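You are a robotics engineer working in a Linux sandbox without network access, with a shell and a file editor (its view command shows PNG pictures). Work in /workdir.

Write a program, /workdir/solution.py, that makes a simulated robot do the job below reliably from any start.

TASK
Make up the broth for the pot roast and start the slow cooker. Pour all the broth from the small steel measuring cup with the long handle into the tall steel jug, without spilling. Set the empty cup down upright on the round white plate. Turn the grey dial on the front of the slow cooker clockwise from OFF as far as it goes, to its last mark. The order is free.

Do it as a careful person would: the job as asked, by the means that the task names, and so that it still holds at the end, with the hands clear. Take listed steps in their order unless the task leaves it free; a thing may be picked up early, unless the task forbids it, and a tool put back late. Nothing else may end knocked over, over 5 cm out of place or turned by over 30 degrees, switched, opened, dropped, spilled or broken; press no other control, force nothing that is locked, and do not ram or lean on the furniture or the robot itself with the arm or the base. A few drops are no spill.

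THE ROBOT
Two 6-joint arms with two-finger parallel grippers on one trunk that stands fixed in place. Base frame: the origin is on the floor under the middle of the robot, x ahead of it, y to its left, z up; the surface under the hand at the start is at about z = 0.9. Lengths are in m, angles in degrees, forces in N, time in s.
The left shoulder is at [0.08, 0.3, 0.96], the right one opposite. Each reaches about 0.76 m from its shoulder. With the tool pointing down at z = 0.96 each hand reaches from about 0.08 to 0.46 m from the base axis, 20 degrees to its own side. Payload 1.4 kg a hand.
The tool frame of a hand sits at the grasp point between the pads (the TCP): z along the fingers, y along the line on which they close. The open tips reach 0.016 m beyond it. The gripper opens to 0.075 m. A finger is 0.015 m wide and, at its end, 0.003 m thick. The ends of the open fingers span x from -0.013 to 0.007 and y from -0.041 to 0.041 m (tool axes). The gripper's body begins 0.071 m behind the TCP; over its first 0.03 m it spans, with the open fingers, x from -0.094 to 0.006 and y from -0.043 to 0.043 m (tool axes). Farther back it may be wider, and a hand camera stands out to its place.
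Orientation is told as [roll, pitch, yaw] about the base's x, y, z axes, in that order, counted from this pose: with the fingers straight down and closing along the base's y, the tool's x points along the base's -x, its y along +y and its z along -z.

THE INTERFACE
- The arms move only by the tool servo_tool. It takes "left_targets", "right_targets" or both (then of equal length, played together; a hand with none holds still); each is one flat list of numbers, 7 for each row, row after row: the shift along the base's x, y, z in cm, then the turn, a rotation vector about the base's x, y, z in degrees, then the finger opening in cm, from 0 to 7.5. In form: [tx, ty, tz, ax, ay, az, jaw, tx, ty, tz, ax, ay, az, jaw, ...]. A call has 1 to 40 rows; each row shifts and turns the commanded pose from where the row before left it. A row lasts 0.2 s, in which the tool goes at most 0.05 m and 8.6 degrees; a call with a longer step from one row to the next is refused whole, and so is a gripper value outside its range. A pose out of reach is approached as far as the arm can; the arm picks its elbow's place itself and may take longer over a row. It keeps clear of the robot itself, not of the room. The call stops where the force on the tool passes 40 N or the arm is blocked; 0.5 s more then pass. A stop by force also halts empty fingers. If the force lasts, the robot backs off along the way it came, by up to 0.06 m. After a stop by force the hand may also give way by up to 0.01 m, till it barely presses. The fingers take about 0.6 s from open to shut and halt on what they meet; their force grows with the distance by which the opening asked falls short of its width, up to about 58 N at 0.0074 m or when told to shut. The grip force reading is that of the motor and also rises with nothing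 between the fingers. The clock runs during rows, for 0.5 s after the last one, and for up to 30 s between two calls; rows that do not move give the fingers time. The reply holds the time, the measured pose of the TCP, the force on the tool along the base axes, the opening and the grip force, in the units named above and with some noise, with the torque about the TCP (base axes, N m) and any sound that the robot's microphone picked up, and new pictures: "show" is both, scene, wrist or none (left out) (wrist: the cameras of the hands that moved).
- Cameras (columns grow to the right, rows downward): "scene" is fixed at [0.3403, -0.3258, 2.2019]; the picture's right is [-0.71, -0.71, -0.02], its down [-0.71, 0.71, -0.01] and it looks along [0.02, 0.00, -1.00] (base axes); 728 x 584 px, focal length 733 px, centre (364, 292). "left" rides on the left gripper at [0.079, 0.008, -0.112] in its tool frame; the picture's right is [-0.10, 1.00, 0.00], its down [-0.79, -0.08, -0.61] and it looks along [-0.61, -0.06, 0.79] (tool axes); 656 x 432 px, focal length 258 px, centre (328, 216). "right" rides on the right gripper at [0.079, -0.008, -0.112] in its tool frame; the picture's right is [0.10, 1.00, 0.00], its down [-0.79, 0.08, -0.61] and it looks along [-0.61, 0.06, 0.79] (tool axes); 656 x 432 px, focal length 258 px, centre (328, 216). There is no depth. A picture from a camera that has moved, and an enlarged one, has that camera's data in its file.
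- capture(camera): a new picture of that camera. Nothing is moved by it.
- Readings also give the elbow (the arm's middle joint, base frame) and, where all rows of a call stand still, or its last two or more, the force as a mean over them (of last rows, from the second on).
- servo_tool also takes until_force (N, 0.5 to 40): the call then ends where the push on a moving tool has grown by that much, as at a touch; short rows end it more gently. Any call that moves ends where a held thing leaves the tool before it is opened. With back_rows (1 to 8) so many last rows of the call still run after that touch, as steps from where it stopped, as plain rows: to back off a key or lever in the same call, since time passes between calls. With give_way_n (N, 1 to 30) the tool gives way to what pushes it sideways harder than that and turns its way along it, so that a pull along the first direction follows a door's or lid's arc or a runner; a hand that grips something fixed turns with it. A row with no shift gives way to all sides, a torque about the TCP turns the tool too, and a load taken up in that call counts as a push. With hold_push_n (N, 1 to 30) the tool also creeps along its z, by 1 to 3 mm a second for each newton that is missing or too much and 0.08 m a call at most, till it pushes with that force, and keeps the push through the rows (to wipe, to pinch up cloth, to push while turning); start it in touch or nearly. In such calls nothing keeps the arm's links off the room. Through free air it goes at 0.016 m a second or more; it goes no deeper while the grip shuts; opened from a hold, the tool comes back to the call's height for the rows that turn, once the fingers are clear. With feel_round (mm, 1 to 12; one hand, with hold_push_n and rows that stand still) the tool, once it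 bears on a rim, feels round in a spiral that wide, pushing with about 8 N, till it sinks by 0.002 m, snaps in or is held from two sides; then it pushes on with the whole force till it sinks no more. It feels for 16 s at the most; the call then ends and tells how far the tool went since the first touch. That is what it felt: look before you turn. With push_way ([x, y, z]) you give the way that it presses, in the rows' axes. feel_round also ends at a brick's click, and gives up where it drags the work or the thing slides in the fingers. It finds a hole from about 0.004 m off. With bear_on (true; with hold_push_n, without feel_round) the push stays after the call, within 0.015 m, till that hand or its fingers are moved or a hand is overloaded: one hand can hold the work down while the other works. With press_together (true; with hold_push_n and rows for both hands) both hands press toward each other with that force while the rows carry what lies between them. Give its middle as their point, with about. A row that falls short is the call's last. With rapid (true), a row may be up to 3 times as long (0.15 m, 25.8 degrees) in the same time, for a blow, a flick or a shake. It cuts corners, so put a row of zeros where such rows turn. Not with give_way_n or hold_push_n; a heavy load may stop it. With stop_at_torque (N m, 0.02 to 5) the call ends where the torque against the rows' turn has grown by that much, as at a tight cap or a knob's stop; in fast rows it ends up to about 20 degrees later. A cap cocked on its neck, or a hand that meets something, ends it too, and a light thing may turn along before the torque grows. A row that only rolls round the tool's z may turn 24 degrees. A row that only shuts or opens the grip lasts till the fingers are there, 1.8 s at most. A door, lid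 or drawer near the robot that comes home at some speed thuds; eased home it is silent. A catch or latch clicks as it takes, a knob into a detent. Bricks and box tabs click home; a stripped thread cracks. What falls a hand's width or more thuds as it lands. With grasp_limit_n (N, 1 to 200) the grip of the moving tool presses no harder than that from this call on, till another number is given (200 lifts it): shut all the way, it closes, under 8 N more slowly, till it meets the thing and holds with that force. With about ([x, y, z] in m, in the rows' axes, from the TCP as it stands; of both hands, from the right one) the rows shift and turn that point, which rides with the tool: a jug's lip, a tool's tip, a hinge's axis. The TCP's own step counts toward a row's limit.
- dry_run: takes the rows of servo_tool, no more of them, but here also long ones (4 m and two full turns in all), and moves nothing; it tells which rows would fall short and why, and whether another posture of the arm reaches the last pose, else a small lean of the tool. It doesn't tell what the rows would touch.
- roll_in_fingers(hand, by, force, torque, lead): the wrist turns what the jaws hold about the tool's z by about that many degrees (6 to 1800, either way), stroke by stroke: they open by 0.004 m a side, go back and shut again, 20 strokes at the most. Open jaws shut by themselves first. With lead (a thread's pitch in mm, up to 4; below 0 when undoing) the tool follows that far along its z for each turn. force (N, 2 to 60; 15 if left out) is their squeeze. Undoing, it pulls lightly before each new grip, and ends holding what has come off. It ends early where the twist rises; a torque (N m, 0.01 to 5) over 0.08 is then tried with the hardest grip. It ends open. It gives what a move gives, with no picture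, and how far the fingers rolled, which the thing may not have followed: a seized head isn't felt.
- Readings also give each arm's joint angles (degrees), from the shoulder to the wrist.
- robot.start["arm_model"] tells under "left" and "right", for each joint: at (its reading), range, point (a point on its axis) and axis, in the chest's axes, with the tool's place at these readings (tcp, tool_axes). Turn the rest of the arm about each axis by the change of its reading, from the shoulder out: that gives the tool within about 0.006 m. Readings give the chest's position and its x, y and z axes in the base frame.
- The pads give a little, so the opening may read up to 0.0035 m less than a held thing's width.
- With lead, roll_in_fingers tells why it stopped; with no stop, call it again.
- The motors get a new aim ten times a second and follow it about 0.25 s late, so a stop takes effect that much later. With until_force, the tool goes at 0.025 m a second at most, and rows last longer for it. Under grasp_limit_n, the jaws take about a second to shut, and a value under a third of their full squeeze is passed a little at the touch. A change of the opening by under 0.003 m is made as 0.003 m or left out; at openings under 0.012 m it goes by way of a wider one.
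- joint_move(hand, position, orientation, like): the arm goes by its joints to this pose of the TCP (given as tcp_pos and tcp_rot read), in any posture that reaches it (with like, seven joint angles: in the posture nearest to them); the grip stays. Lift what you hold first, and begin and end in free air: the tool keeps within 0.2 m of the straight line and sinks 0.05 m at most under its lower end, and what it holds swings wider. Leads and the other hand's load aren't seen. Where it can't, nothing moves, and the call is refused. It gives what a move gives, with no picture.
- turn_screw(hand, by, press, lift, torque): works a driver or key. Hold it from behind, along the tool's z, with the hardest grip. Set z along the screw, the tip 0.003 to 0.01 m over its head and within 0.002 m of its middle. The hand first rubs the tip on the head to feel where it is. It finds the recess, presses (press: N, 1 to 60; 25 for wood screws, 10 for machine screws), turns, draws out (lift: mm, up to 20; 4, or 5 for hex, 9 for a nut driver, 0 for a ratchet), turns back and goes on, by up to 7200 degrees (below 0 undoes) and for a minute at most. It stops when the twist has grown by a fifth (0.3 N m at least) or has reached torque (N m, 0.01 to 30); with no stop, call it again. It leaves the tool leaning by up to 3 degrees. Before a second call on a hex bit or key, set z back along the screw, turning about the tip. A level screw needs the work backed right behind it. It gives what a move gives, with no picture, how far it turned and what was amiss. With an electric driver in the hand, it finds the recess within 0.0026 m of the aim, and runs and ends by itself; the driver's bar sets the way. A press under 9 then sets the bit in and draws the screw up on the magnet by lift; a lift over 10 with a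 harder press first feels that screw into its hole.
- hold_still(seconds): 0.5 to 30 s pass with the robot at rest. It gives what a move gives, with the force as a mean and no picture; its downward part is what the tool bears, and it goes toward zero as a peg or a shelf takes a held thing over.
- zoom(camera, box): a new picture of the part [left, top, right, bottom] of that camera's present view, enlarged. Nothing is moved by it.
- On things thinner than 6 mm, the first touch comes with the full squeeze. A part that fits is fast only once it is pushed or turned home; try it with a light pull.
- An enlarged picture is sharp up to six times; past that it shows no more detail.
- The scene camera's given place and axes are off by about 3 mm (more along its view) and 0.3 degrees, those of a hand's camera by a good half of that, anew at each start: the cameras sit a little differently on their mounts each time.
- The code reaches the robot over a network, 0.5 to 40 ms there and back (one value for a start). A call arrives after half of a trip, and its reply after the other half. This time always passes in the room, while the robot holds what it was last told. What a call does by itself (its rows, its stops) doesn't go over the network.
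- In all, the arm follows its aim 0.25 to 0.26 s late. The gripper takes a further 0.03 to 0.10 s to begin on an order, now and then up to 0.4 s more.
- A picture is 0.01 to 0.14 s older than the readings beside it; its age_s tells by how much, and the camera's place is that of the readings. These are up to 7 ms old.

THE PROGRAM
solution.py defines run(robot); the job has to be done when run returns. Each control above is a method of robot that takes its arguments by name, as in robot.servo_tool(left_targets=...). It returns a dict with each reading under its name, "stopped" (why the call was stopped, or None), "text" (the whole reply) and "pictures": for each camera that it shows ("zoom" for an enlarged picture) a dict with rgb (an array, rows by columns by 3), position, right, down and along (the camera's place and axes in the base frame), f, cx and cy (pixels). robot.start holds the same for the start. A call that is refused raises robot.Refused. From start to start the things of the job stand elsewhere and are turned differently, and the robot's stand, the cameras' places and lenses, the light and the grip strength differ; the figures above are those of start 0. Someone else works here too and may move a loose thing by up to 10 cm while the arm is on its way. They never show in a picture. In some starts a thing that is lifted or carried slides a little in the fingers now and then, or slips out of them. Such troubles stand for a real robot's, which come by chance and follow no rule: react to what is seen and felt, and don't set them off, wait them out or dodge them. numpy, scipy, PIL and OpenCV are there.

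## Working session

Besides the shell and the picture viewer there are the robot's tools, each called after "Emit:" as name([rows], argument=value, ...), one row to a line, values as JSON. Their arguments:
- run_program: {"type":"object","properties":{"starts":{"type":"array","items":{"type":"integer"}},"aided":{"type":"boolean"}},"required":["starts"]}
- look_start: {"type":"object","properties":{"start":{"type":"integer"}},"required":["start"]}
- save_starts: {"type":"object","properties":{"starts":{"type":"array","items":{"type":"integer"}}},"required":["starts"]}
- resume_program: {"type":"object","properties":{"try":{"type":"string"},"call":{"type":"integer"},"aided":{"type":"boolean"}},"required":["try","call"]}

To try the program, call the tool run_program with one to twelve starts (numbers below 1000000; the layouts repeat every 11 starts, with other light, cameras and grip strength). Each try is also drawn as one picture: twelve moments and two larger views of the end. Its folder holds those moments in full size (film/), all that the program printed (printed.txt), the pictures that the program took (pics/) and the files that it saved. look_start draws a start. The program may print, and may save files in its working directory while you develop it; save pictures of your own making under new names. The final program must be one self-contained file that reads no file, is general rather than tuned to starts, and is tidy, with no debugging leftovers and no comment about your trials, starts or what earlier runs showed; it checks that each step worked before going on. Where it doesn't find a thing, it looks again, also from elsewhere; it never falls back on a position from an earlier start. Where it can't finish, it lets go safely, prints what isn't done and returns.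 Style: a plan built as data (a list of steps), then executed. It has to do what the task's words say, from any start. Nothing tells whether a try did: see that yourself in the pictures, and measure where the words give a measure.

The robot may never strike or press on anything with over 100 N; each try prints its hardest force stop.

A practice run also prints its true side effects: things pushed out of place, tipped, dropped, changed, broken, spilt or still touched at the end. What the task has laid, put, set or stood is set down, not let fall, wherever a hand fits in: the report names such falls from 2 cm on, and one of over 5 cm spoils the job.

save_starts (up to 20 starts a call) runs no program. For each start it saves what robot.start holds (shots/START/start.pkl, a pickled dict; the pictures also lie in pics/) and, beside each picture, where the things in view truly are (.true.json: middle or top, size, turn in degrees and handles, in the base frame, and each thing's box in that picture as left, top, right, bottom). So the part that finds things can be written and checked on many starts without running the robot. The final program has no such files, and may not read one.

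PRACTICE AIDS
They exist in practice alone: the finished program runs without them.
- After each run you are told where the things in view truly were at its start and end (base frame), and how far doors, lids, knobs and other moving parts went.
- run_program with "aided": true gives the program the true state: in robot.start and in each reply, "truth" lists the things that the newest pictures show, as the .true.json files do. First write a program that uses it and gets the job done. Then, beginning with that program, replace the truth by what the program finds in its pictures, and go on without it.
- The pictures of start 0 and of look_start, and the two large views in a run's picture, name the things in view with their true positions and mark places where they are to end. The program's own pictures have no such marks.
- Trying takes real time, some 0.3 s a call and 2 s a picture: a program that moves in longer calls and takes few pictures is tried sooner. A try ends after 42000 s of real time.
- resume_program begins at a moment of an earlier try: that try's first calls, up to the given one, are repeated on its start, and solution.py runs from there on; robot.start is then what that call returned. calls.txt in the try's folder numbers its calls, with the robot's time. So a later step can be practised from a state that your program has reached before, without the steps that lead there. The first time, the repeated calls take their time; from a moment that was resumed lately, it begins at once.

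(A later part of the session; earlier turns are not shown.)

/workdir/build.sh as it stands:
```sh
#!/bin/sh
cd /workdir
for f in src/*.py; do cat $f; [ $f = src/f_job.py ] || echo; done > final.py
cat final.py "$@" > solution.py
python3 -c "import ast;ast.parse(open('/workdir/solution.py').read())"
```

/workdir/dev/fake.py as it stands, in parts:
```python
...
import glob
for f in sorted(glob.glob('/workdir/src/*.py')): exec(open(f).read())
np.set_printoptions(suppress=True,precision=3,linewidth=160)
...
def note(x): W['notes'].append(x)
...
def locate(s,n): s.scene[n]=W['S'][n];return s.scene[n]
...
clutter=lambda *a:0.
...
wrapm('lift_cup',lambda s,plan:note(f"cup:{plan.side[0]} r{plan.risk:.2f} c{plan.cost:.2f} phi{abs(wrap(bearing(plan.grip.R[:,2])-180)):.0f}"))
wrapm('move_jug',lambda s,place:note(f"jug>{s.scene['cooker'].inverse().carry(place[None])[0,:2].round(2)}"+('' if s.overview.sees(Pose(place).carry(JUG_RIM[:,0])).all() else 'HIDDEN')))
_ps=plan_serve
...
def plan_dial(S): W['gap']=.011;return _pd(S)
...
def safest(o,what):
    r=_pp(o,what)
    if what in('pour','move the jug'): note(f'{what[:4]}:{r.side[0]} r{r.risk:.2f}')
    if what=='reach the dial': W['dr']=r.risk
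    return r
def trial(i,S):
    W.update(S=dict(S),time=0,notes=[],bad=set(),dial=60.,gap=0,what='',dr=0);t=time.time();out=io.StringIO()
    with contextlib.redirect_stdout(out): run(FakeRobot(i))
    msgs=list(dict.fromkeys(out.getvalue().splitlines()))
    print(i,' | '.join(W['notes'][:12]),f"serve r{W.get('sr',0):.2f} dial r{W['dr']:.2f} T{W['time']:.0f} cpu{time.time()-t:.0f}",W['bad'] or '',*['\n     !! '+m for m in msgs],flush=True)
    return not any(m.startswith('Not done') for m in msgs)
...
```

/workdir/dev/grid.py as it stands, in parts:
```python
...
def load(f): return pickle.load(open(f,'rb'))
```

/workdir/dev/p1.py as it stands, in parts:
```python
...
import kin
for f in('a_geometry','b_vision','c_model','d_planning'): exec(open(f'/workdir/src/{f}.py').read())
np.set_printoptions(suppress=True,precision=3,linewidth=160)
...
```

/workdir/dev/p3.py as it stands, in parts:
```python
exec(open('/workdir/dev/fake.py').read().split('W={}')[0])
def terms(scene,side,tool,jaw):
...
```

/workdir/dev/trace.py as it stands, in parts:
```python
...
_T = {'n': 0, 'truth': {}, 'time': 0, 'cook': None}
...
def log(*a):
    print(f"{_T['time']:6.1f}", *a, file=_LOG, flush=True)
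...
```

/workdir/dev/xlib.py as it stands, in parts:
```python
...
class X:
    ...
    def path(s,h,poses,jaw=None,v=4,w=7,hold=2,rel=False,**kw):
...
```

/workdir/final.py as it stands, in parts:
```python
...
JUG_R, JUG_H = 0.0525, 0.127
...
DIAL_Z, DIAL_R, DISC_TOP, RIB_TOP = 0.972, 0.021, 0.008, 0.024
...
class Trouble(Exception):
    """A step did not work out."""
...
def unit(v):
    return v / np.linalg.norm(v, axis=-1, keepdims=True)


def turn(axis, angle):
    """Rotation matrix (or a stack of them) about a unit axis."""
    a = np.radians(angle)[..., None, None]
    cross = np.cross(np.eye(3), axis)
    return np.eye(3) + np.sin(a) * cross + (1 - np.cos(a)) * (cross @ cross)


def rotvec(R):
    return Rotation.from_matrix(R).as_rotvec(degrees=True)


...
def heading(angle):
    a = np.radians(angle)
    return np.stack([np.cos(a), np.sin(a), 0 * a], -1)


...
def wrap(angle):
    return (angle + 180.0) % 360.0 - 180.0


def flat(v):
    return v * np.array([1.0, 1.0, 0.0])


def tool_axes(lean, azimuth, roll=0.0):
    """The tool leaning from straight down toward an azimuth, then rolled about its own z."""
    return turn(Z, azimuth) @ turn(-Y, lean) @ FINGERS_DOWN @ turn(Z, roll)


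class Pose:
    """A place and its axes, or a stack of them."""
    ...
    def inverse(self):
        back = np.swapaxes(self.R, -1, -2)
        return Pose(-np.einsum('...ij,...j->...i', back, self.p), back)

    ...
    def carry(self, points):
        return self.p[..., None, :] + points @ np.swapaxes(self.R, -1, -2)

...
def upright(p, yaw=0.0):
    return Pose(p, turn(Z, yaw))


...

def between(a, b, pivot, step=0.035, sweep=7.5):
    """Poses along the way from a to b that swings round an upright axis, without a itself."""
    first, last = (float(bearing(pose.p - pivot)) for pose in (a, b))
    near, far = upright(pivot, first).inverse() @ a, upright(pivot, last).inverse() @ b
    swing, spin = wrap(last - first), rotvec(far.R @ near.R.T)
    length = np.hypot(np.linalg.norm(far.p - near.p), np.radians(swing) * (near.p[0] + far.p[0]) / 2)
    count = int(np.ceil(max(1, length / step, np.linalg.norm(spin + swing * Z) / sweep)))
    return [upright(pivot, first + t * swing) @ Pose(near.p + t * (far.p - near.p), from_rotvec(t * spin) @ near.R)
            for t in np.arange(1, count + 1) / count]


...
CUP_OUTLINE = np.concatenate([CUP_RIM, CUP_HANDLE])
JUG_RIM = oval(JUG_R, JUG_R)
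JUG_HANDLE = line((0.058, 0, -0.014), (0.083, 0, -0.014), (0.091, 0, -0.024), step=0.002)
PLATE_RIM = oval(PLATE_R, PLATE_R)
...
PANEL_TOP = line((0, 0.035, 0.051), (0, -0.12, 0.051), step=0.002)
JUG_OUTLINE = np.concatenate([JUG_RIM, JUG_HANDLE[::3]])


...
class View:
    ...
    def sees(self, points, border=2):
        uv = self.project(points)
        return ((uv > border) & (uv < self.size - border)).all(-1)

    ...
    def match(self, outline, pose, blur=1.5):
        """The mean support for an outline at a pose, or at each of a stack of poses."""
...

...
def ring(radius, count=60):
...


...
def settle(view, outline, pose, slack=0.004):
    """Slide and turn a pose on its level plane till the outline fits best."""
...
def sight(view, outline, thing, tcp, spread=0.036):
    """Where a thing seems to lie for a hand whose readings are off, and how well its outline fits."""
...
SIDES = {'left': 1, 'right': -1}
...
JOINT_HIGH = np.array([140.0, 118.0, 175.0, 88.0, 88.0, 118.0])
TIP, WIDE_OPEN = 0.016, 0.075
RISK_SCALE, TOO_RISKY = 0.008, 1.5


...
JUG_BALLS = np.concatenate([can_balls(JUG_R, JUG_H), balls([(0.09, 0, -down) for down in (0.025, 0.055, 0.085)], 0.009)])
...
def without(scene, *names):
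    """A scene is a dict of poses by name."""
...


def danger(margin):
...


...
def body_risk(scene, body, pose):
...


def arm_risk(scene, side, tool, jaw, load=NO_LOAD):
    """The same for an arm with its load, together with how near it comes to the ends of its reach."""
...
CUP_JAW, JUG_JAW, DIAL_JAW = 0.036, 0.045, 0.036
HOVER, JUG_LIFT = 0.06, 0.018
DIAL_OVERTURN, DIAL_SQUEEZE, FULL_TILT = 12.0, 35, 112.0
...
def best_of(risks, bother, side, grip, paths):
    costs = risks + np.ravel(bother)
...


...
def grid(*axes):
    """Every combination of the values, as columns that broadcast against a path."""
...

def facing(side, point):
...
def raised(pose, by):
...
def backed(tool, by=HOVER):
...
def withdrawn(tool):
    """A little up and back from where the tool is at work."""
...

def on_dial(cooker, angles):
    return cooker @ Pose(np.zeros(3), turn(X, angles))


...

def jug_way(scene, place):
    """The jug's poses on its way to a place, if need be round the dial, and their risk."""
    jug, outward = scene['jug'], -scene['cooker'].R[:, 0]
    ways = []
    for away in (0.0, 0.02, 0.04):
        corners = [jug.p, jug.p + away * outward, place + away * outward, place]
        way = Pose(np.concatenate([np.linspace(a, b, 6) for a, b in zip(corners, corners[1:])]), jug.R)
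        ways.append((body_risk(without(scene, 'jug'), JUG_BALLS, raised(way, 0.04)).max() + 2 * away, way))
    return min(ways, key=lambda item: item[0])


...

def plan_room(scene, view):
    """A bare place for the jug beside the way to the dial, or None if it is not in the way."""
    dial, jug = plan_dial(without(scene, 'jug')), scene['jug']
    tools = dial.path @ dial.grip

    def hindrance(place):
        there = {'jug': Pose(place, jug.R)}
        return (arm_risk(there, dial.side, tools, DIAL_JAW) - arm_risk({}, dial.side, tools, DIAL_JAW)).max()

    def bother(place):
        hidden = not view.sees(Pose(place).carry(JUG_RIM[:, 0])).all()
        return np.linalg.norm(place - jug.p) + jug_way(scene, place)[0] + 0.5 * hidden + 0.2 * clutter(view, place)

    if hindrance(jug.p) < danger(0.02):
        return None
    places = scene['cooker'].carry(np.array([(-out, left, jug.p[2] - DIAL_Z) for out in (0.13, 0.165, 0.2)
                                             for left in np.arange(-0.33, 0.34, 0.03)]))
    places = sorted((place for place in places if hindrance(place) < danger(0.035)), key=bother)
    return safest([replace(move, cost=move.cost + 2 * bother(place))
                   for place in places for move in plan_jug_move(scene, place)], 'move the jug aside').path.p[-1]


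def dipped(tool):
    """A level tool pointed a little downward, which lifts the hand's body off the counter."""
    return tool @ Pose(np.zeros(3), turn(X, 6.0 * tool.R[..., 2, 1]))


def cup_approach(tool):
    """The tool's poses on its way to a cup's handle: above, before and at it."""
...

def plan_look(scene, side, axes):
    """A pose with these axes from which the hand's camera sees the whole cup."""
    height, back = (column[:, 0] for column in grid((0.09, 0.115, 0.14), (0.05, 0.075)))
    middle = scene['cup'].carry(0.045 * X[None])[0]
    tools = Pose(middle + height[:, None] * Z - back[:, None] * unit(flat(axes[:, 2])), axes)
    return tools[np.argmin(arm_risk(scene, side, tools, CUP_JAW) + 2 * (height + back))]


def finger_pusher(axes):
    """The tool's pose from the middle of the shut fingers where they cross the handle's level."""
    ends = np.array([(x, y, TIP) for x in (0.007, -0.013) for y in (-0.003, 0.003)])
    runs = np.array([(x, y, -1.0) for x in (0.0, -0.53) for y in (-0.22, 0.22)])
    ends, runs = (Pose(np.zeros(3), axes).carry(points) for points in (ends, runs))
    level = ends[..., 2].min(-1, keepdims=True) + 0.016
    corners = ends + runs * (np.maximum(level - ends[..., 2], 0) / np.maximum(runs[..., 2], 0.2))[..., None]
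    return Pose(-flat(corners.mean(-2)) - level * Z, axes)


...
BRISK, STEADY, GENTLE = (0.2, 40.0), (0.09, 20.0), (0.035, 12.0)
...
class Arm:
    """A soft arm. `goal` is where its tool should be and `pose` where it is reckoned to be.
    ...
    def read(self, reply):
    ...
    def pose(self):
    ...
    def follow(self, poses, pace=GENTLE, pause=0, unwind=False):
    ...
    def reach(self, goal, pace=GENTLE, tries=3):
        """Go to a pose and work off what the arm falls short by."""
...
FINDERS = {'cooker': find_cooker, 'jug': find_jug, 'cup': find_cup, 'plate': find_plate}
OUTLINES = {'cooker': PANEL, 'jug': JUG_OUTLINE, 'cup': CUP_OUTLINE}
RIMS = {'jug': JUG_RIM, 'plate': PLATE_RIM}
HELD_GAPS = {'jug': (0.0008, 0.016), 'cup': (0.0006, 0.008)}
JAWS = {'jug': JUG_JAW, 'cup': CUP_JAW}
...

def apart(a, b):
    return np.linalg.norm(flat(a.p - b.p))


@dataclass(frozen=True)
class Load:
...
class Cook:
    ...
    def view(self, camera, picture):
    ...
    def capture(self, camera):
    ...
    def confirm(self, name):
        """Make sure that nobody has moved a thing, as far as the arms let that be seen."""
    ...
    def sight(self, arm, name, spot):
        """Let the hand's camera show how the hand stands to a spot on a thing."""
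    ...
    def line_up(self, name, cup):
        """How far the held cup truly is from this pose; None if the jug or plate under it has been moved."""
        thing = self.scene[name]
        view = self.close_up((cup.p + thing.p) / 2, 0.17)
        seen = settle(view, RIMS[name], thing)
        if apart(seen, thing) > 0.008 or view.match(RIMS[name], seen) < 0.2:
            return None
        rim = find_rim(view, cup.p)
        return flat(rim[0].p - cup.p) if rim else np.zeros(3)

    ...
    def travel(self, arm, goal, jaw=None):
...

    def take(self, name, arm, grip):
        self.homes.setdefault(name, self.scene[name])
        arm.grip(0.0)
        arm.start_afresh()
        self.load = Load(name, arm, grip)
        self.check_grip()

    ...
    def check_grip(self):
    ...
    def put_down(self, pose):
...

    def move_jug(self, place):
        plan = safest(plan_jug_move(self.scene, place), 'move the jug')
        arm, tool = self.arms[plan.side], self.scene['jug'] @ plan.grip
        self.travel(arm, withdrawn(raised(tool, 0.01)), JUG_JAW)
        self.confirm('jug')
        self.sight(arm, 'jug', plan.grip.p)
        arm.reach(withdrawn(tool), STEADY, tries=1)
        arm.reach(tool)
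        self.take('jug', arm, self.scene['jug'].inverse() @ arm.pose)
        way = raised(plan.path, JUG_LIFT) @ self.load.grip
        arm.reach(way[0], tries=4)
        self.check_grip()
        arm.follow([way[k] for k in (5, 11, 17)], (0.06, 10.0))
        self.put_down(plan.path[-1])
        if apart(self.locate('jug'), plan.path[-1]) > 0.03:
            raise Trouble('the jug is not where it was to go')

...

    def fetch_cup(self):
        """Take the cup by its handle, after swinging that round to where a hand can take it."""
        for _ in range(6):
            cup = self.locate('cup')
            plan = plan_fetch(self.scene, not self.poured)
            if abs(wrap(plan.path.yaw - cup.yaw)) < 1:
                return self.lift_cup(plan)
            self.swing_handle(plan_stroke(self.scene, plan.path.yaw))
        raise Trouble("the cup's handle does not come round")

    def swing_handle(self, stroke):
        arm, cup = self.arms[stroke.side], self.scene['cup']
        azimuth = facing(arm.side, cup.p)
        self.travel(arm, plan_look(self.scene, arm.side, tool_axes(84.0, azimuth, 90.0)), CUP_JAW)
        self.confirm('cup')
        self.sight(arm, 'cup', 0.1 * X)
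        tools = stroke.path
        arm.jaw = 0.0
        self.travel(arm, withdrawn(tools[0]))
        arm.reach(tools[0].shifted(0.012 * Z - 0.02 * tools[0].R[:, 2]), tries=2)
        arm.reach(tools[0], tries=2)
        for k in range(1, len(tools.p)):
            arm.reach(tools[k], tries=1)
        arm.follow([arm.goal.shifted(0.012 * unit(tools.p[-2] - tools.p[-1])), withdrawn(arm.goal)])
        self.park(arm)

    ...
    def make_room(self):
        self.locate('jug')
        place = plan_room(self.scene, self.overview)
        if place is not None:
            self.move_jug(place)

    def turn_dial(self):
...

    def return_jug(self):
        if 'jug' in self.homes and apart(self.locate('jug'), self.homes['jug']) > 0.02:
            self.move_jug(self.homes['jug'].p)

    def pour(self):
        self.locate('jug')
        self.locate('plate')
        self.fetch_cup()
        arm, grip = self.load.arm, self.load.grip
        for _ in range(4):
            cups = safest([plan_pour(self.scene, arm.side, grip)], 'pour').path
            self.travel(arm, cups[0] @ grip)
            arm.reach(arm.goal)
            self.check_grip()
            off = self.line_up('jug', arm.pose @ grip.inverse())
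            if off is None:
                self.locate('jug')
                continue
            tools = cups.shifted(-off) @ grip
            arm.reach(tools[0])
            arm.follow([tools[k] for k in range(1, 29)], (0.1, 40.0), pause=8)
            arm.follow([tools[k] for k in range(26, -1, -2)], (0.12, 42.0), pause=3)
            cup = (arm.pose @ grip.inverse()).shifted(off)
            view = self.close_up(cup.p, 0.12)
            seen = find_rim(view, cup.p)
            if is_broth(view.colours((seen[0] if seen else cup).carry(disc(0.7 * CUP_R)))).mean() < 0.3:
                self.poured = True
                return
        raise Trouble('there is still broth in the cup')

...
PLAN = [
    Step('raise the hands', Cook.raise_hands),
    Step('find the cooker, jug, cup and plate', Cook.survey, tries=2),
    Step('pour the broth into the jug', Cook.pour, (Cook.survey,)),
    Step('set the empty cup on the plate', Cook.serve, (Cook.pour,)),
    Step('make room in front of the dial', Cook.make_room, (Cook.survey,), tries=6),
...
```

View /workdir/m.png

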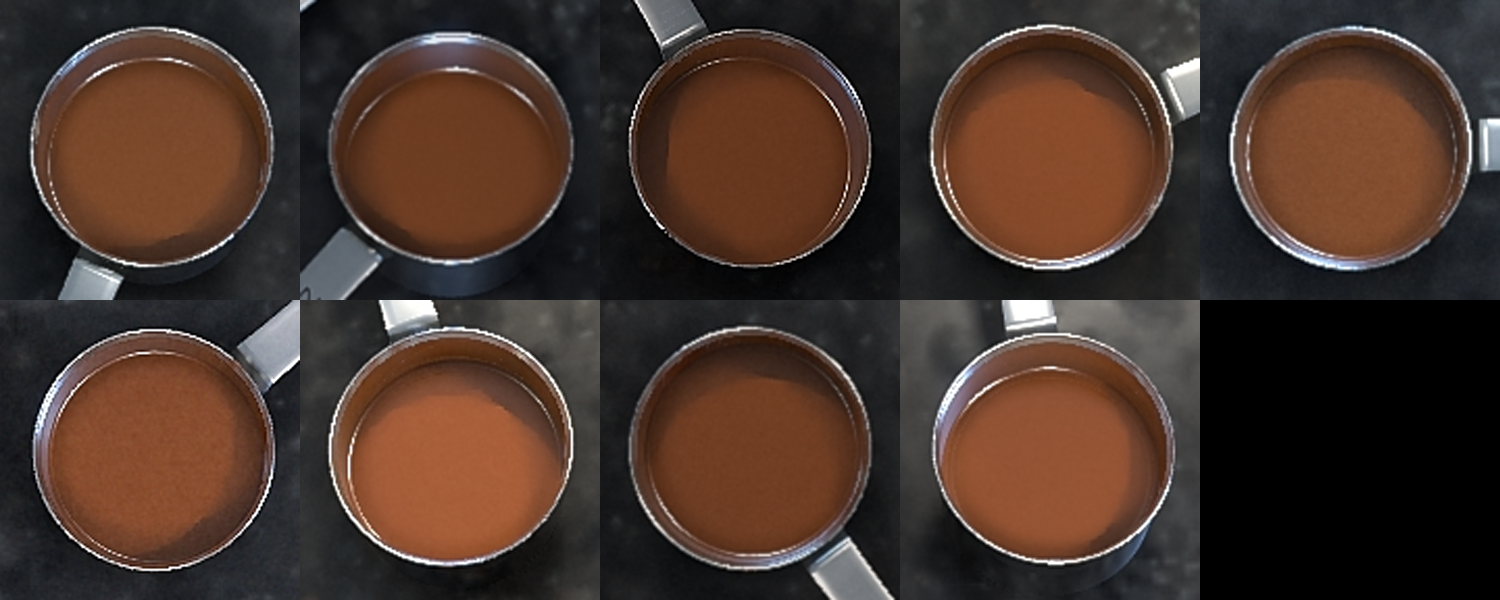

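```bash
cd /workdir && cat > dev/ed.py <<'EOF'
def edit(p,*pairs):
    s=open(p).read()
    for a,b in pairs:
        assert s.count(a)==1,(p,a,s.count(a))
        s=s.replace(a,b)
    open(p,'w').write(s)
def span(p,a,b):
    s=open(p).read();i=s.index(a);return s[i:s.index(b,i+1)]
A,B,C,D,E,F=['/workdir/src/'+n+'.py' for n in('a_geometry','b_vision','c_model','d_planning','e_motion','f_job')]
EOF
python3 - <<'EOF'
exec(open('/workdir/dev/ed.py').read())
edit(B,("JUG_OUTLINE = np.concatenate([JUG_RIM, JUG_HANDLE[::3]])\n",""))
edit(C,("TIP, WIDE_OPEN = 0.016, 0.075\n","TIP, WIDE_OPEN = 0.016, 0.075\nHAND_CAMERA = Pose(np.array([0.079, 0, -0.112]), turn(-Y, 37.7))\n"))
edit(D,
("HOVER, JUG_LIFT = 0.06, 0.018","HOVER, JUG_LIFT = 0.06, 0.027"),
(span(D,"def plan_look(","def finger_pusher("),""),
("def on_dial(",'''def plan_look(scene, side, points, tool, jaw):
    """A pose near the tool's from which the hand's camera looks well down on these points."""
    dip, height, back = (column[:, 0] for column in grid((0, 10, 20), np.arange(0.07, 0.16, 0.02), np.arange(0, 0.13, 0.025)))
    middle, forward = points.mean(0), unit(flat(tool.R[:, 2]))
    tools = Pose((middle + tool.p) / 2 + height[:, None] * Z - back[:, None] * forward, turn(np.cross(Z, forward), dip) @ tool.R)
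    cameras = tools @ HAND_CAMERA
    seen = cameras.inverse().carry(points)
    off_picture = np.degrees(np.abs(np.arctan2(seen[..., :2], seen[..., 2:]))) - (30, 42)
    too_flat = 27 - np.degrees(np.arcsin(unit(cameras.p - middle)[:, 2]))
    poor = 0.05 * (np.maximum(off_picture.max((1, 2)), 0) + np.maximum(too_flat, 0))
    return tools[np.argmin(3 * arm_risk(scene, side, tools, jaw) + poor + 2 * (height + back) + 0.005 * dip)]


def on_dial('''),
(span(D,"def jug_way(","def plan_room("),'''def jug_way(scene, goal):
    """The jug's poses on its way to a goal, if need be round the dial, and their risk."""
    jug, outward = scene['jug'], -scene['cooker'].R[:, 0]
    shares = np.linspace(0, 1, 9)
    ways = []
    for away in (0.0, 0.02, 0.04):
        places = jug.p + shares[:, None] * (goal.p - jug.p) + away * (shares % 1 > 0)[:, None] * outward
        way = upright(places, jug.yaw + shares * wrap(goal.yaw - jug.yaw))
        ways.append((body_risk(without(scene, 'jug'), JUG_BALLS, raised(way, 0.04)).max() + 2 * away, way))
    return min(ways, key=lambda item: item[0])


def plan_jug_move(scene, goal):
    """The jug is pinched by its rim and moved to a goal. Gives each arm's option."""
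    jug, rest = scene['jug'], without(scene, 'jug')
    crowding, way = jug_way(scene, goal)
    ends = way[[0, -1]]
    options = []
    for side in SIDES:
        swing, lean, flank = grid(np.arange(-40, 41, 10), (35, 42, 48, 54, 60), (-90, 90))
        azimuth = facing(side, (jug.p + goal.p) / 2) + swing - jug.yaw
        grips = Pose(JUG_R * heading(azimuth + flank) + 0.00015 * lean[..., None] * heading(azimuth) - 0.012 * Z,
                     tool_axes(lean, azimuth))
        tools = ends @ grips
        taking = np.max([arm_risk({**rest, 'jug': ends}, side, tool, JUG_JAW)
                         for tool in (tools, backed(tools, 0.03), withdrawn(tools))], (0, 2))
        carrying = arm_risk(rest, side, raised(way, JUG_LIFT) @ grips, 0.005).max(-1)
        bother = 0.002 * (np.abs(swing) + np.abs(lean - 45))
        best = best_of(np.maximum(taking, carrying) + crowding, bother, side, None, grips)
        options.append(replace(best, grip=best.path[0], path=way))
    return options


'''),
(span(D,"def plan_room(","def dipped("),'''def plan_room(scene, view):
    """A pose for the jug on a bare place beside the way to the dial, or None if it is not in the way."""
    dial, jug = plan_dial(without(scene, 'jug')), scene['jug']
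    tools = dial.path @ dial.grip

    def hindrance(pose):
        return (arm_risk({'jug': pose}, dial.side, tools, DIAL_JAW) - arm_risk({}, dial.side, tools, DIAL_JAW)).max()

    def bother(pose):
        hidden = not view.sees(pose.carry(ring(JUG_R))).all()
        return 2 * apart(pose, jug) + hidden + 0.4 * clutter(view, pose.p)

    if hindrance(jug) < danger(0.02):
        return None
    places = scene['cooker'].carry(np.array([(-out, left, jug.p[2] - DIAL_Z) for out in (0.13, 0.165, 0.2)
                                             for left in np.arange(-0.33, 0.34, 0.03)]))
    goals = [Pose(place, jug.R) for place in places]
    return safest([replace(move, cost=move.cost + bother(goal)) for goal in goals if hindrance(goal) < danger(0.035)
                   for move in plan_jug_move(scene, goal)], 'move the jug aside').path[-1]


'''))
edit(A,("def between(",'''def apart(a, b):
    return np.linalg.norm(flat(a.p - b.p))


def between('''))
edit(F,
("\n\ndef apart(a, b):\n    return np.linalg.norm(flat(a.p - b.p))\n",""),
("'jug': JUG_OUTLINE","'jug': JUG_RIM"),
("RIMS = {'jug': JUG_RIM, 'plate': PLATE_RIM}\n",""),
("'cup': CUP_OUTLINE}","'cup': CUP_OUTLINE, 'plate': PLATE_RIM}"),
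("settle(view, RIMS[name], thing)","settle(view, OUTLINES[name], thing)"),
("view.match(RIMS[name], seen)","view.match(OUTLINES[name], seen)"),
("    def take(self",'''    def come_near(self, arm, name, tool):
        """Bring the open hand to where its camera can show how it stands to a thing that it is to touch."""
        thing = self.scene[name]
        self.travel(arm, plan_look(self.scene, arm.side, thing.carry(OUTLINES[name][:, 0]), tool, JAWS[name]), JAWS[name])
        self.confirm(name)
        self.sight(arm, name, (thing.inverse() @ tool).p)

    def take(self'''),
(span(F,"    def move_jug(","    def fetch_cup("),'''    def move_jug(self, goal):
        plan = safest(plan_jug_move(self.scene, goal), 'move the jug')
        arm, tool = self.arms[plan.side], self.scene['jug'] @ plan.grip
        self.come_near(arm, 'jug', tool)
        arm.reach(withdrawn(tool), STEADY, tries=1)
        arm.reach(tool)
        self.take('jug', arm, self.scene['jug'].inverse() @ arm.pose)
        way = raised(plan.path, JUG_LIFT) @ self.load.grip
        arm.reach(way[0], tries=10)
        self.check_grip()
        arm.follow([way[k] for k in range(1, 9)], (0.06, 10.0))
        self.put_down(goal)
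        if apart(self.locate('jug'), goal) > 0.03:
            raise Trouble('the jug is not where it was to go')

    def lift_cup(self, plan):
        arm, tool = self.arms[plan.side], self.scene['cup'] @ plan.grip
        above, before, at = cup_approach(tool)
        self.come_near(arm, 'cup', at)
        arm.follow([Pose(flat(above.p) + arm.goal.p[2] * Z, at.R), raised(before, 0.02)], STEADY)
        arm.reach(raised(before, 0.01), tries=1)
        arm.reach(before, tries=2)
        self.confirm('cup')
        arm.reach(at, tries=2)
        self.take('cup', arm, plan.grip)
        arm.follow([raised(at, 0.012)])
        arm.reach(raised(tool, 0.035))
        self.check_grip()

'''),
(span(F,"        arm, cup = self.arms[stroke.side]","        arm.jaw = 0.0"),'''        arm, tools = self.arms[stroke.side], stroke.path
        self.come_near(arm, 'cup', tools[0])
'''),
('''        place = plan_room(self.scene, self.overview)
        if place is not None:
            self.move_jug(place)
''','''        goal = plan_room(self.scene, self.overview)
        if goal:
            self.move_jug(goal)
'''),
(span(F,"    def return_jug(","    def pour("),'''    def return_jug(self):
        home = self.homes.get('jug')
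        for _ in range(3):
            if not home or apart(self.locate('jug'), home) < 0.03 and abs(wrap(self.scene['jug'].yaw - home.yaw)) < 18:
                return
            self.move_jug(home)
        raise Trouble('the jug does not stand as it stood')

'''))
edit('dev/fake.py',("lambda s,place:note(f\"jug>{s.scene['cooker'].inverse().carry(place[None])[0,:2].round(2)}\"+('' if s.overview.sees(Pose(place).carry","lambda s,place:note(f\"jug>{s.scene['cooker'].inverse().carry(place.p[None])[0,:2].round(2)}\"+('' if s.overview.sees(place.carry"),
("def trial(",'''_pl=plan_look
def plan_look(S,side,pts,tool,jaw):
    t=_pl(S,side,pts,tool,jaw);c=t@HAND_CAMERA;m=pts.mean(0);s=c.inverse().carry(pts)
    if 'LOOK' in __import__('os').environ: note(f"look el{np.degrees(np.arcsin(unit(c.p-m)[2])):.0f} d{np.linalg.norm(c.p-m):.2f} off{np.degrees(np.abs(np.arctan2(s[:,:2],s[:,2:]))).max(0).round()} dip{np.linalg.norm(rotvec(t.R@tool.R.T)):.0f} h{t.p[2]-m[2]:.2f} r{arm_risk(S,side,t,jaw):.2f}")
    return t
def trial('''))
EOF
export LOOK=1; (python3 dev/fake.py 0 1 2 3 4 > /tmp/a.txt 2>&1 & python3 dev/fake.py 5 6 7 8 9 10 > /tmp/b.txt 2>&1; wait); cat /tmp/a.txt /tmp/b.txt | sed 's/ | move:[lr] r[0-9.]*//g; s/ | pour:[lr] r0.0[0-9]//'
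```

```text
0 cup:r r0.41 c1.00 phi100 | look el32 d0.19 off[47. 32.] dip10 h0.07 r0.00 | jug>[-0.13  0.24] | look el36 d0.19 off[31. 25.] dip0 h0.06 r0.01 | jug>[-0.13  0.01] | look el36 d0.19 off[31. 25.] dip0 h0.06 r0.01 serve r0.46 dial r0.36 T132 cpu5 
1 cup:l r0.36 c0.86 phi40 | look el29 d0.17 off[39. 31.] dip0 h0.07 r0.01 | jug>[-0.2   0.27] | look el36 d0.19 off[31. 25.] dip0 h0.06 r0.01 | jug>[-0.23  0.14] | look el32 d0.21 off[24. 22.] dip0 h0.06 r0.01 serve r0.49 dial r0.36 T136 cpu4 
2 cup:r r0.35 c0.84 phi40 | look el29 d0.17 off[39. 31.] dip0 h0.07 r0.01 | jug>[-0.2   0.27] | look el27 d0.18 off[33. 28.] dip0 h0.06 r0.00 | jug>[-0.14  0.03] | look el26 d0.23 off[29. 21.] dip0 h0.08 r0.01 serve r0.48 dial r0.36 T148 cpu4 
3 cup:r r0.46 c1.35 phi90 | look el28 d0.22 off[46. 34.] dip0 h0.09 r0.01 | jug>[-0.17  0.21] | look el29 d0.21 off[26. 23.] dip20 h0.06 r0.04 | jug>[-0.22  0.04] | look el17 d0.24 off[29. 20.] dip0 h0.08 r0.00 serve r0.74 dial r0.72 T150 cpu4 
4 look el29 d0.22 off[30. 17.] dip0 h0.07 r0.01 | swing:l r0.38 86>156 | cup:r r0.35 c0.84 phi40 | look el29 d0.17 off[39. 31.] dip0 h0.07 r0.01 | jug>[-0.2   0.27] | look el16 d0.19 off[29. 26.] dip0 h0.06 r0.02 | jug>[-0.12  0.12] | look el16 d0.19 off[29. 26.] dip0 h0.06 r0.01 serve r0.49 dial r0.57 T174 cpu6 
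5 look el28 d0.20 off[27. 32.] dip10 h0.07 r0.01 | swing:r r0.31 5>60 | cup:r r0.39 c1.69 phi120 | look el28 d0.17 off[46. 41.] dip0 h0.07 r0.00 | rest | cup:l r0.49 c0.84 phi70 | look el28 d0.18 off[46. 33.] dip0 h0.07 r0.01 | jug>[-0.2   0.24] | look el22 d0.23 off[31. 22.] dip0 h0.08 r0.00 | jug>[-0.15  0.06] serve r0.49 dial r0.57 T199 cpu9 
6 cup:r r0.37 c0.87 phi30 | look el38 d0.20 off[36. 44.] dip0 h0.11 r0.01 | jug>[-0.2   0.27] | look el30 d0.21 off[25. 23.] dip10 h0.06 r0.01 | jug>[-0.2   0.09] | look el26 d0.23 off[29. 21.] dip0 h0.08 r0.01 serve r0.50 dial r0.36 T143 cpu4 
7 look el35 d0.25 off[32. 21.] dip20 h0.07 r0.00 | swing:l r0.14 -3>-63 | cup:r r0.36 c0.85 phi60 | look el31 d0.16 off[45. 36.] dip0 h0.07 r0.01 | jug>[-0.13 -0.21] | look el24 d0.28 off[27. 17.] dip10 h0.10 r0.02 | jug>[-0.12 -0.04] | look el24 d0.28 off[27. 17.] dip10 h0.10 r0.04 serve r0.48 dial r0.72 T173 cpu8 
8 cup:l r0.35 c0.86 phi70 | look el28 d0.18 off[46. 33.] dip0 h0.07 r0.01 | jug>[-0.2   0.27] | look el25 d0.23 off[29. 21.] dip10 h0.08 r0.01 | jug>[-0.21  0.07] | look el17 d0.24 off[29. 20.] dip0 h0.08 r0.00 serve r0.49 dial r0.72 T148 cpu4 
9 cup:r r0.36 c0.84 phi40 | look el29 d0.17 off[39. 31.] dip0 h0.07 r0.02 | jug>[-0.2   0.24] | look el22 d0.23 off[31. 22.] dip0 h0.08 r0.00 | jug>[-0.17 -0.  ] | look el22 d0.23 off[31. 22.] dip0 h0.08 r0.00 serve r0.48 dial r0.54 T147 cpu4 
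10 cup:r r0.71 c1.65 phi120 | look el28 d0.17 off[46. 41.] dip0 h0.07 r0.02 | jug>[-0.2   0.24] | look el25 d0.26 off[23. 18.] dip10 h0.08 r0.01 | jug>[-0.18  0.  ] | look el22 d0.23 off[31. 22.] dip0 h0.08 r0.01 serve r0.79 dial r0.57 T150 cpu4 
```

```bash
cd /workdir && python3 - <<'EOF'
exec(open('/workdir/dev/ed.py').read())
edit(D,
(span(D,"def plan_look(","def on_dial("),'''def plan_look(scene, side, points, tool, jaw):
    """A pose near the tool's from which the hand's camera looks well down on these points."""
    dip, height, back, over = grid((0, 10, 20, 30), np.arange(0.075, 0.16, 0.02), np.arange(0, 0.16, 0.025), (0, 0.5, 1, 1.5))
    middle, forward = points.mean(0), unit(flat(tool.R[:, 2]))
    tools = Pose(middle + (1 - over) * flat(tool.p - middle) + height * Z - back * forward,
                 turn(np.cross(Z, forward), dip[:, 0]) @ tool.R)
    cameras = tools @ HAND_CAMERA
    seen = cameras.inverse().carry(points)
    off_picture = (np.degrees(np.abs(np.arctan2(seen[..., :2], seen[..., 2:]))) - (30, 42)).max((1, 2))
    too_flat = 27 - np.degrees(np.arcsin(unit(cameras.p - middle)[:, 2]))
    poor = 0.05 * (np.maximum(off_picture, 0) + np.maximum(too_flat, 0))
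    bother = 3 * np.linalg.norm(tools.p - tool.p, axis=-1) + 0.005 * dip[:, 0]
    return tools[np.argmin(3 * arm_risk(scene, side, tools, jaw) + poor + bother)]


'''))
EOF
export LOOK=1; (python3 dev/fake.py 0 1 2 3 4 > /tmp/a.txt 2>&1 & python3 dev/fake.py 5 6 7 8 9 10 > /tmp/b.txt 2>&1; wait); cat /tmp/a.txt /tmp/b.txt | sed 's/ | move:[lr] r[0-9.]*//g; s/ | pour:[lr] r0.0[0-9]//; s/jug>\[[^]]*\] | //g; s/serve.*cpu[0-9]*//'
cat > dev/watch.py <<'EOF'

# ---- logs the true pose of jug and cup after every move near them
_send = Arm.send
WATCH = {'on': 0}
def _look():
    r = _T['cook'].robot.r.capture(camera='scene')
    tr = {t['name']: t for t in r.get('truth') or []}
    log('      TRUE', *[f"{n.split()[-1]} {tr[n]['centre']} y{tr[n].get('yaw')} t{tr[n].get('tilt')} foot {tr[n].get('foot_top_z')}" for n in WATCH['names'] if n in tr])
def send(self, moves, *a, **k):
    c = _T['cook']
    if c.load and ('steel ' + c.load.name in WATCH['names'] or 'measuring ' + c.load.name in WATCH['names']): WATCH['on'] = 4
    if WATCH['on'] and len(moves) > 4 and c.load:
        for i in range(0, len(moves), 3): _send(self, moves[i:i + 3], *a, **k); _look()
        return
    _send(self, moves, *a, **k)
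    if WATCH['on']: WATCH['on'] -= 1; _look()
Arm.send = send
EOF
cat > dev/w_jug.py <<'EOF'
WATCH['names'] = ['steel jug']
PLAN[:] = [replace(s, needs=()) for s in PLAN if s.action in (Cook.survey, Cook.make_room, Cook.return_jug)]
_i0 = Cook.__init__
def _i1(self, robot):
    robot.start['pictures'] = robot.r.capture(camera='scene')['pictures']; _i0(self, robot)
Cook.__init__ = _i1
EOF
./build.sh dev/trace.py dev/watch.py dev/w_jug.py; sed -n '69,72p' runs/019_start5/calls.txt | cut -c1-100
```

```text
0 cup:r r0.41 c1.00 phi100 | look el28 d0.18 off[20. 37.] dip0 h0.07 r0.01 | look el34 d0.22 off[27. 22.] dip0 h0.07 r0.01 | look el34 d0.22 off[28. 29.] dip0 h0.07 r0.01  
1 cup:l r0.36 c0.86 phi40 | look el27 d0.19 off[27. 28.] dip0 h0.07 r0.01 | look el34 d0.22 off[28. 29.] dip0 h0.07 r0.01 | look el34 d0.22 off[27. 22.] dip0 h0.07 r0.02  
2 cup:r r0.35 c0.84 phi40 | look el27 d0.19 off[27. 28.] dip0 h0.07 r0.00 | look el26 d0.21 off[31. 24.] dip0 h0.07 r0.00 | look el26 d0.21 off[31. 24.] dip0 h0.07 r0.03  
3 cup:r r0.46 c1.35 phi90 | look el31 d0.21 off[23. 37.] dip0 h0.09 r0.01 | look el28 d0.23 off[24. 20.] dip20 h0.07 r0.01 | look el17 d0.22 off[30. 31.] dip0 h0.07 r0.01  
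4 look el28 d0.24 off[20. 22.] dip0 h0.07 r0.02 | swing:l r0.38 86>156 | cup:r r0.35 c0.84 phi40 | look el27 d0.19 off[27. 28.] dip0 h0.07 r0.00 | look el17 d0.22 off[30. 23.] dip0 h0.07 r0.00 | look el25 d0.30 off[28. 17.] dip10 h0.11 r0.03  
5 look el29 d0.20 off[28. 32.] dip10 h0.07 r0.01 | swing:r r0.31 5>60 | cup:r r0.39 c1.69 phi120 | look el27 d0.19 off[20. 37.] dip0 h0.07 r0.00 | rest | cup:l r0.49 c0.84 phi70 | look el27 d0.19 off[25. 31.] dip0 h0.07 r0.01 | look el22 d0.25 off[30. 20.] dip0 h0.09 r0.00 | jug>[-0.15  0.06]  
6 cup:r r0.37 c0.87 phi30 | look el27 d0.23 off[28. 29.] dip0 h0.09 r0.01 | look el26 d0.21 off[31. 24.] dip0 h0.07 r0.00 | look el26 d0.21 off[31. 24.] dip0 h0.07 r0.03  
7 look el35 d0.20 off[27. 37.] dip0 h0.07 r0.00 | swing:l r0.14 -3>-63 | cup:r r0.36 c0.85 phi60 | look el28 d0.18 off[29. 31.] dip0 h0.07 r0.00 | look el22 d0.28 off[26. 23.] dip10 h0.09 r0.01 | look el25 d0.30 off[28. 17.] dip10 h0.11 r0.02  
8 cup:l r0.35 c0.86 phi70 | look el30 d0.21 off[25. 32.] dip0 h0.09 r0.00 | look el25 d0.20 off[32. 32.] dip10 h0.07 r0.01 | look el17 d0.22 off[30. 31.] dip0 h0.07 r0.01  
9 cup:r r0.36 c0.84 phi40 | look el27 d0.19 off[27. 28.] dip0 h0.07 r0.02 | look el27 d0.27 off[25. 18.] dip10 h0.09 r0.02 | look el23 d0.25 off[22. 25.] dip10 h0.07 r0.01  
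10 cup:r r0.71 c1.65 phi120 | look el29 d0.18 off[33. 40.] dip0 h0.07 r0.02 | look el28 d0.22 off[28. 22.] dip10 h0.07 r0.03 | look el22 d0.25 off[30. 20.] dip0 h0.09 r0.00  
69 119.3 s servo_tool
70 119.3 s zoom
71 119.4 s zoom
72 119.5 s zoom
```

```bash
cd /workdir && python3 - <<'EOF'
exec(open('/workdir/dev/ed.py').read())
edit(D,("poor = 0.05 * (np.maximum(off_picture, 0) + np.maximum(too_flat, 0))","poor = 0.05 * np.maximum(off_picture, 0) + 0.01 * np.maximum(too_flat, 0) ** 2"),("too_flat = 27 -","too_flat = 29 -"))
EOF
LOOK=1 python3 dev/fake.py 3 4 8 | grep -o 'look[^|]*' | cut -c1-60 | tr '\n' ';'; ./build.sh dev/trace.py dev/watch.py dev/w_jug.py
```

```text
look el31 d0.21 off[23. 37.] dip0 h0.09 r0.01 ;look el28 d0.23 off[24. 20.] dip20 h0.07 r0.01 ;look el24 d0.31 off[27. 21.] dip10 h0.11 r0.09 serve r0.74 d;look el28 d0.24 off[20. 22.] dip0 h0.07 r0.02 ;look el29 d0.22 off[26. 30.] dip0 h0.09 r0.00 ;look el24 d0.31 off[27. 21.] dip10 h0.11 r0.04 ;look el25 d0.30 off[28. 17.] dip10 h0.11 r0.03 serve r0.49 d;look el30 d0.21 off[25. 32.] dip0 h0.09 r0.00 ;look el25 d0.20 off[31. 24.] dip10 h0.07 r0.02 ;look el24 d0.31 off[27. 21.] dip10 h0.11 r0.08 serve r0.49 d;
```

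Emit:
resume_program(try="019_start5", call=69, aided=true)

```text
start 5: the program ran to its end; ended at 569 s after 511 calls; force stops 0; side effects: broth jug was pushed out of place; picture: runs/020_start5/film.png
truly, at the start (base frame, m): measuring cup middle [0.603, -0.009, 0.926], turned 5.0 degrees; steel jug middle [0.631, -0.182, 0.964], turned -44.0 degrees; side plate middle [0.598, 0.278, 0.91], turned 30.0 degrees; heat dial middle [0.786, -0.255, 0.972], turned to -60.0 degrees (shut -60.0, open 60.0); top drawer unit drawer middle [0.712, 0.312, 0.779], slid to 0.0 (shut 0.0, open 0.475); second drawer unit drawer middle [0.712, 0.312, 0.635], slid to 0.0 (shut 0.0, open 0.475); timer key middle [0.795, -0.319, 0.963], slid to -0.0 (shut 0.0, open 0.002); clear key middle [0.795, -0.358, 0.963], slid to -0.0 (shut 0.0, open 0.002); red potato middle [0.813, 0.287, 0.939], turned -45.0 degrees; left pantry cupboard door middle [0.514, -0.151, 0.511], turned to 0.0 degrees (shut 0.0, open 108.0); right pantry cupboard door middle [0.514, -0.449, 0.511], turned to 0.0 degrees (shut 0.0, open 108.0); red potato middle [0.828, 0.384, 0.939], turned -61.0 degrees
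truly, at the end (base frame, m): measuring cup middle [0.544, 0.278, 0.932], turned 173.0 degrees; steel jug middle [0.667, -0.273, 0.964], turned -91.0 degrees; side plate middle [0.598, 0.278, 0.91], turned 30.0 degrees; heat dial middle [0.786, -0.255, 0.972], turned to -60.0 degrees (shut -60.0, open 60.0)
truly, parts that move: heat dial turns from -60 (shut) to 60 (open) degrees: -60 at the start, -60 to -60 on the way, -60 at the end; top drawer unit drawer slides from 0 (shut) to 475 (open) mm: 0 at the start, 0 to 0 on the way, 0 at the end; second drawer unit drawer slides from 0 (shut) to 475 (open) mm: 0 at the start, 0 to 0 on the way, 0 at the end; timer key slides from 0 (shut) to 2 (open) mm: -0 at the start, -0 to -0 on the way, -0 at the end; clear key slides from 0 (shut) to 2 (open) mm: -0 at the start, -0 to -0 on the way, -0 at the end; left pantry cupboard door turns from 0 (shut) to 108 (open) degrees: 0 at the start, 0 to 0 on the way, 0 at the end; right pantry cupboard door turns from 0 (shut) to 108 (open) degrees: 0 at the start, 0 to 0 on the way, 0 at the end; dial turns from 0 (shut) to 355 (open) degrees: 0 at the start, 0 to 0 on the way, 0 at the end
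Trying to make room in front of the dial: the right arm was stopped: stopped in row 1 (right hand): the arm was blocked; the commanded pose is now the measured one.
Trying to make room in front of the dial: the right arm was stopped: stopped in row 3 (right hand): the arm was blocked; the commanded pose is now the measured one.
Trying to make room in front of the dial: the right arm was stopped: stopped in row 2 (right hand): the arm was blocked; the commanded pose is now the measured one.
Trying to make room in front of the dial: the right arm was stopped: stopped in row 3 (right hand): the arm was blocked; the commanded pose is now the measured one.
Trying to make room in front of the dial: the right arm was stopped: stopped in row 3 (right hand): the arm was blocked; the commanded pose is now the measured one.
Trying to make room in front of the dial: the right arm was stopped: stopped in row 3 (right hand): the arm was blocked; the commanded pose is now the measured one.
Not done: make room in front of the dial.
Trying to put the jug back: the right arm was stopped: stopped in row 3 (right hand): the arm was blocked; the commanded pose is now the measured one.
Trying to put the jug back: the right arm was stopped: stopped in row 1 (right hand): the arm was blocked; the commanded pose is now the measured one.
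Trying to put the jug back: the right arm was stopped: stopped in row 2 (right hand): the arm was blocked; the commanded pose is now the measured one.
Trying to put the jug back: the right arm was stopped: stopped in row 1 (right hand): the arm was blocked; the commanded pose is now the measured one.
Trying to put the jug back: the right arm was stopped: stopped in row 1 (right hand): the arm was blocked; the commanded pose is now the measured one.
Trying to put the jug back: the right arm was stopped: stopped in row 2 (right hand): the arm was blocked; the commanded pose is now the measured one.
Not done: put the jug back.
```

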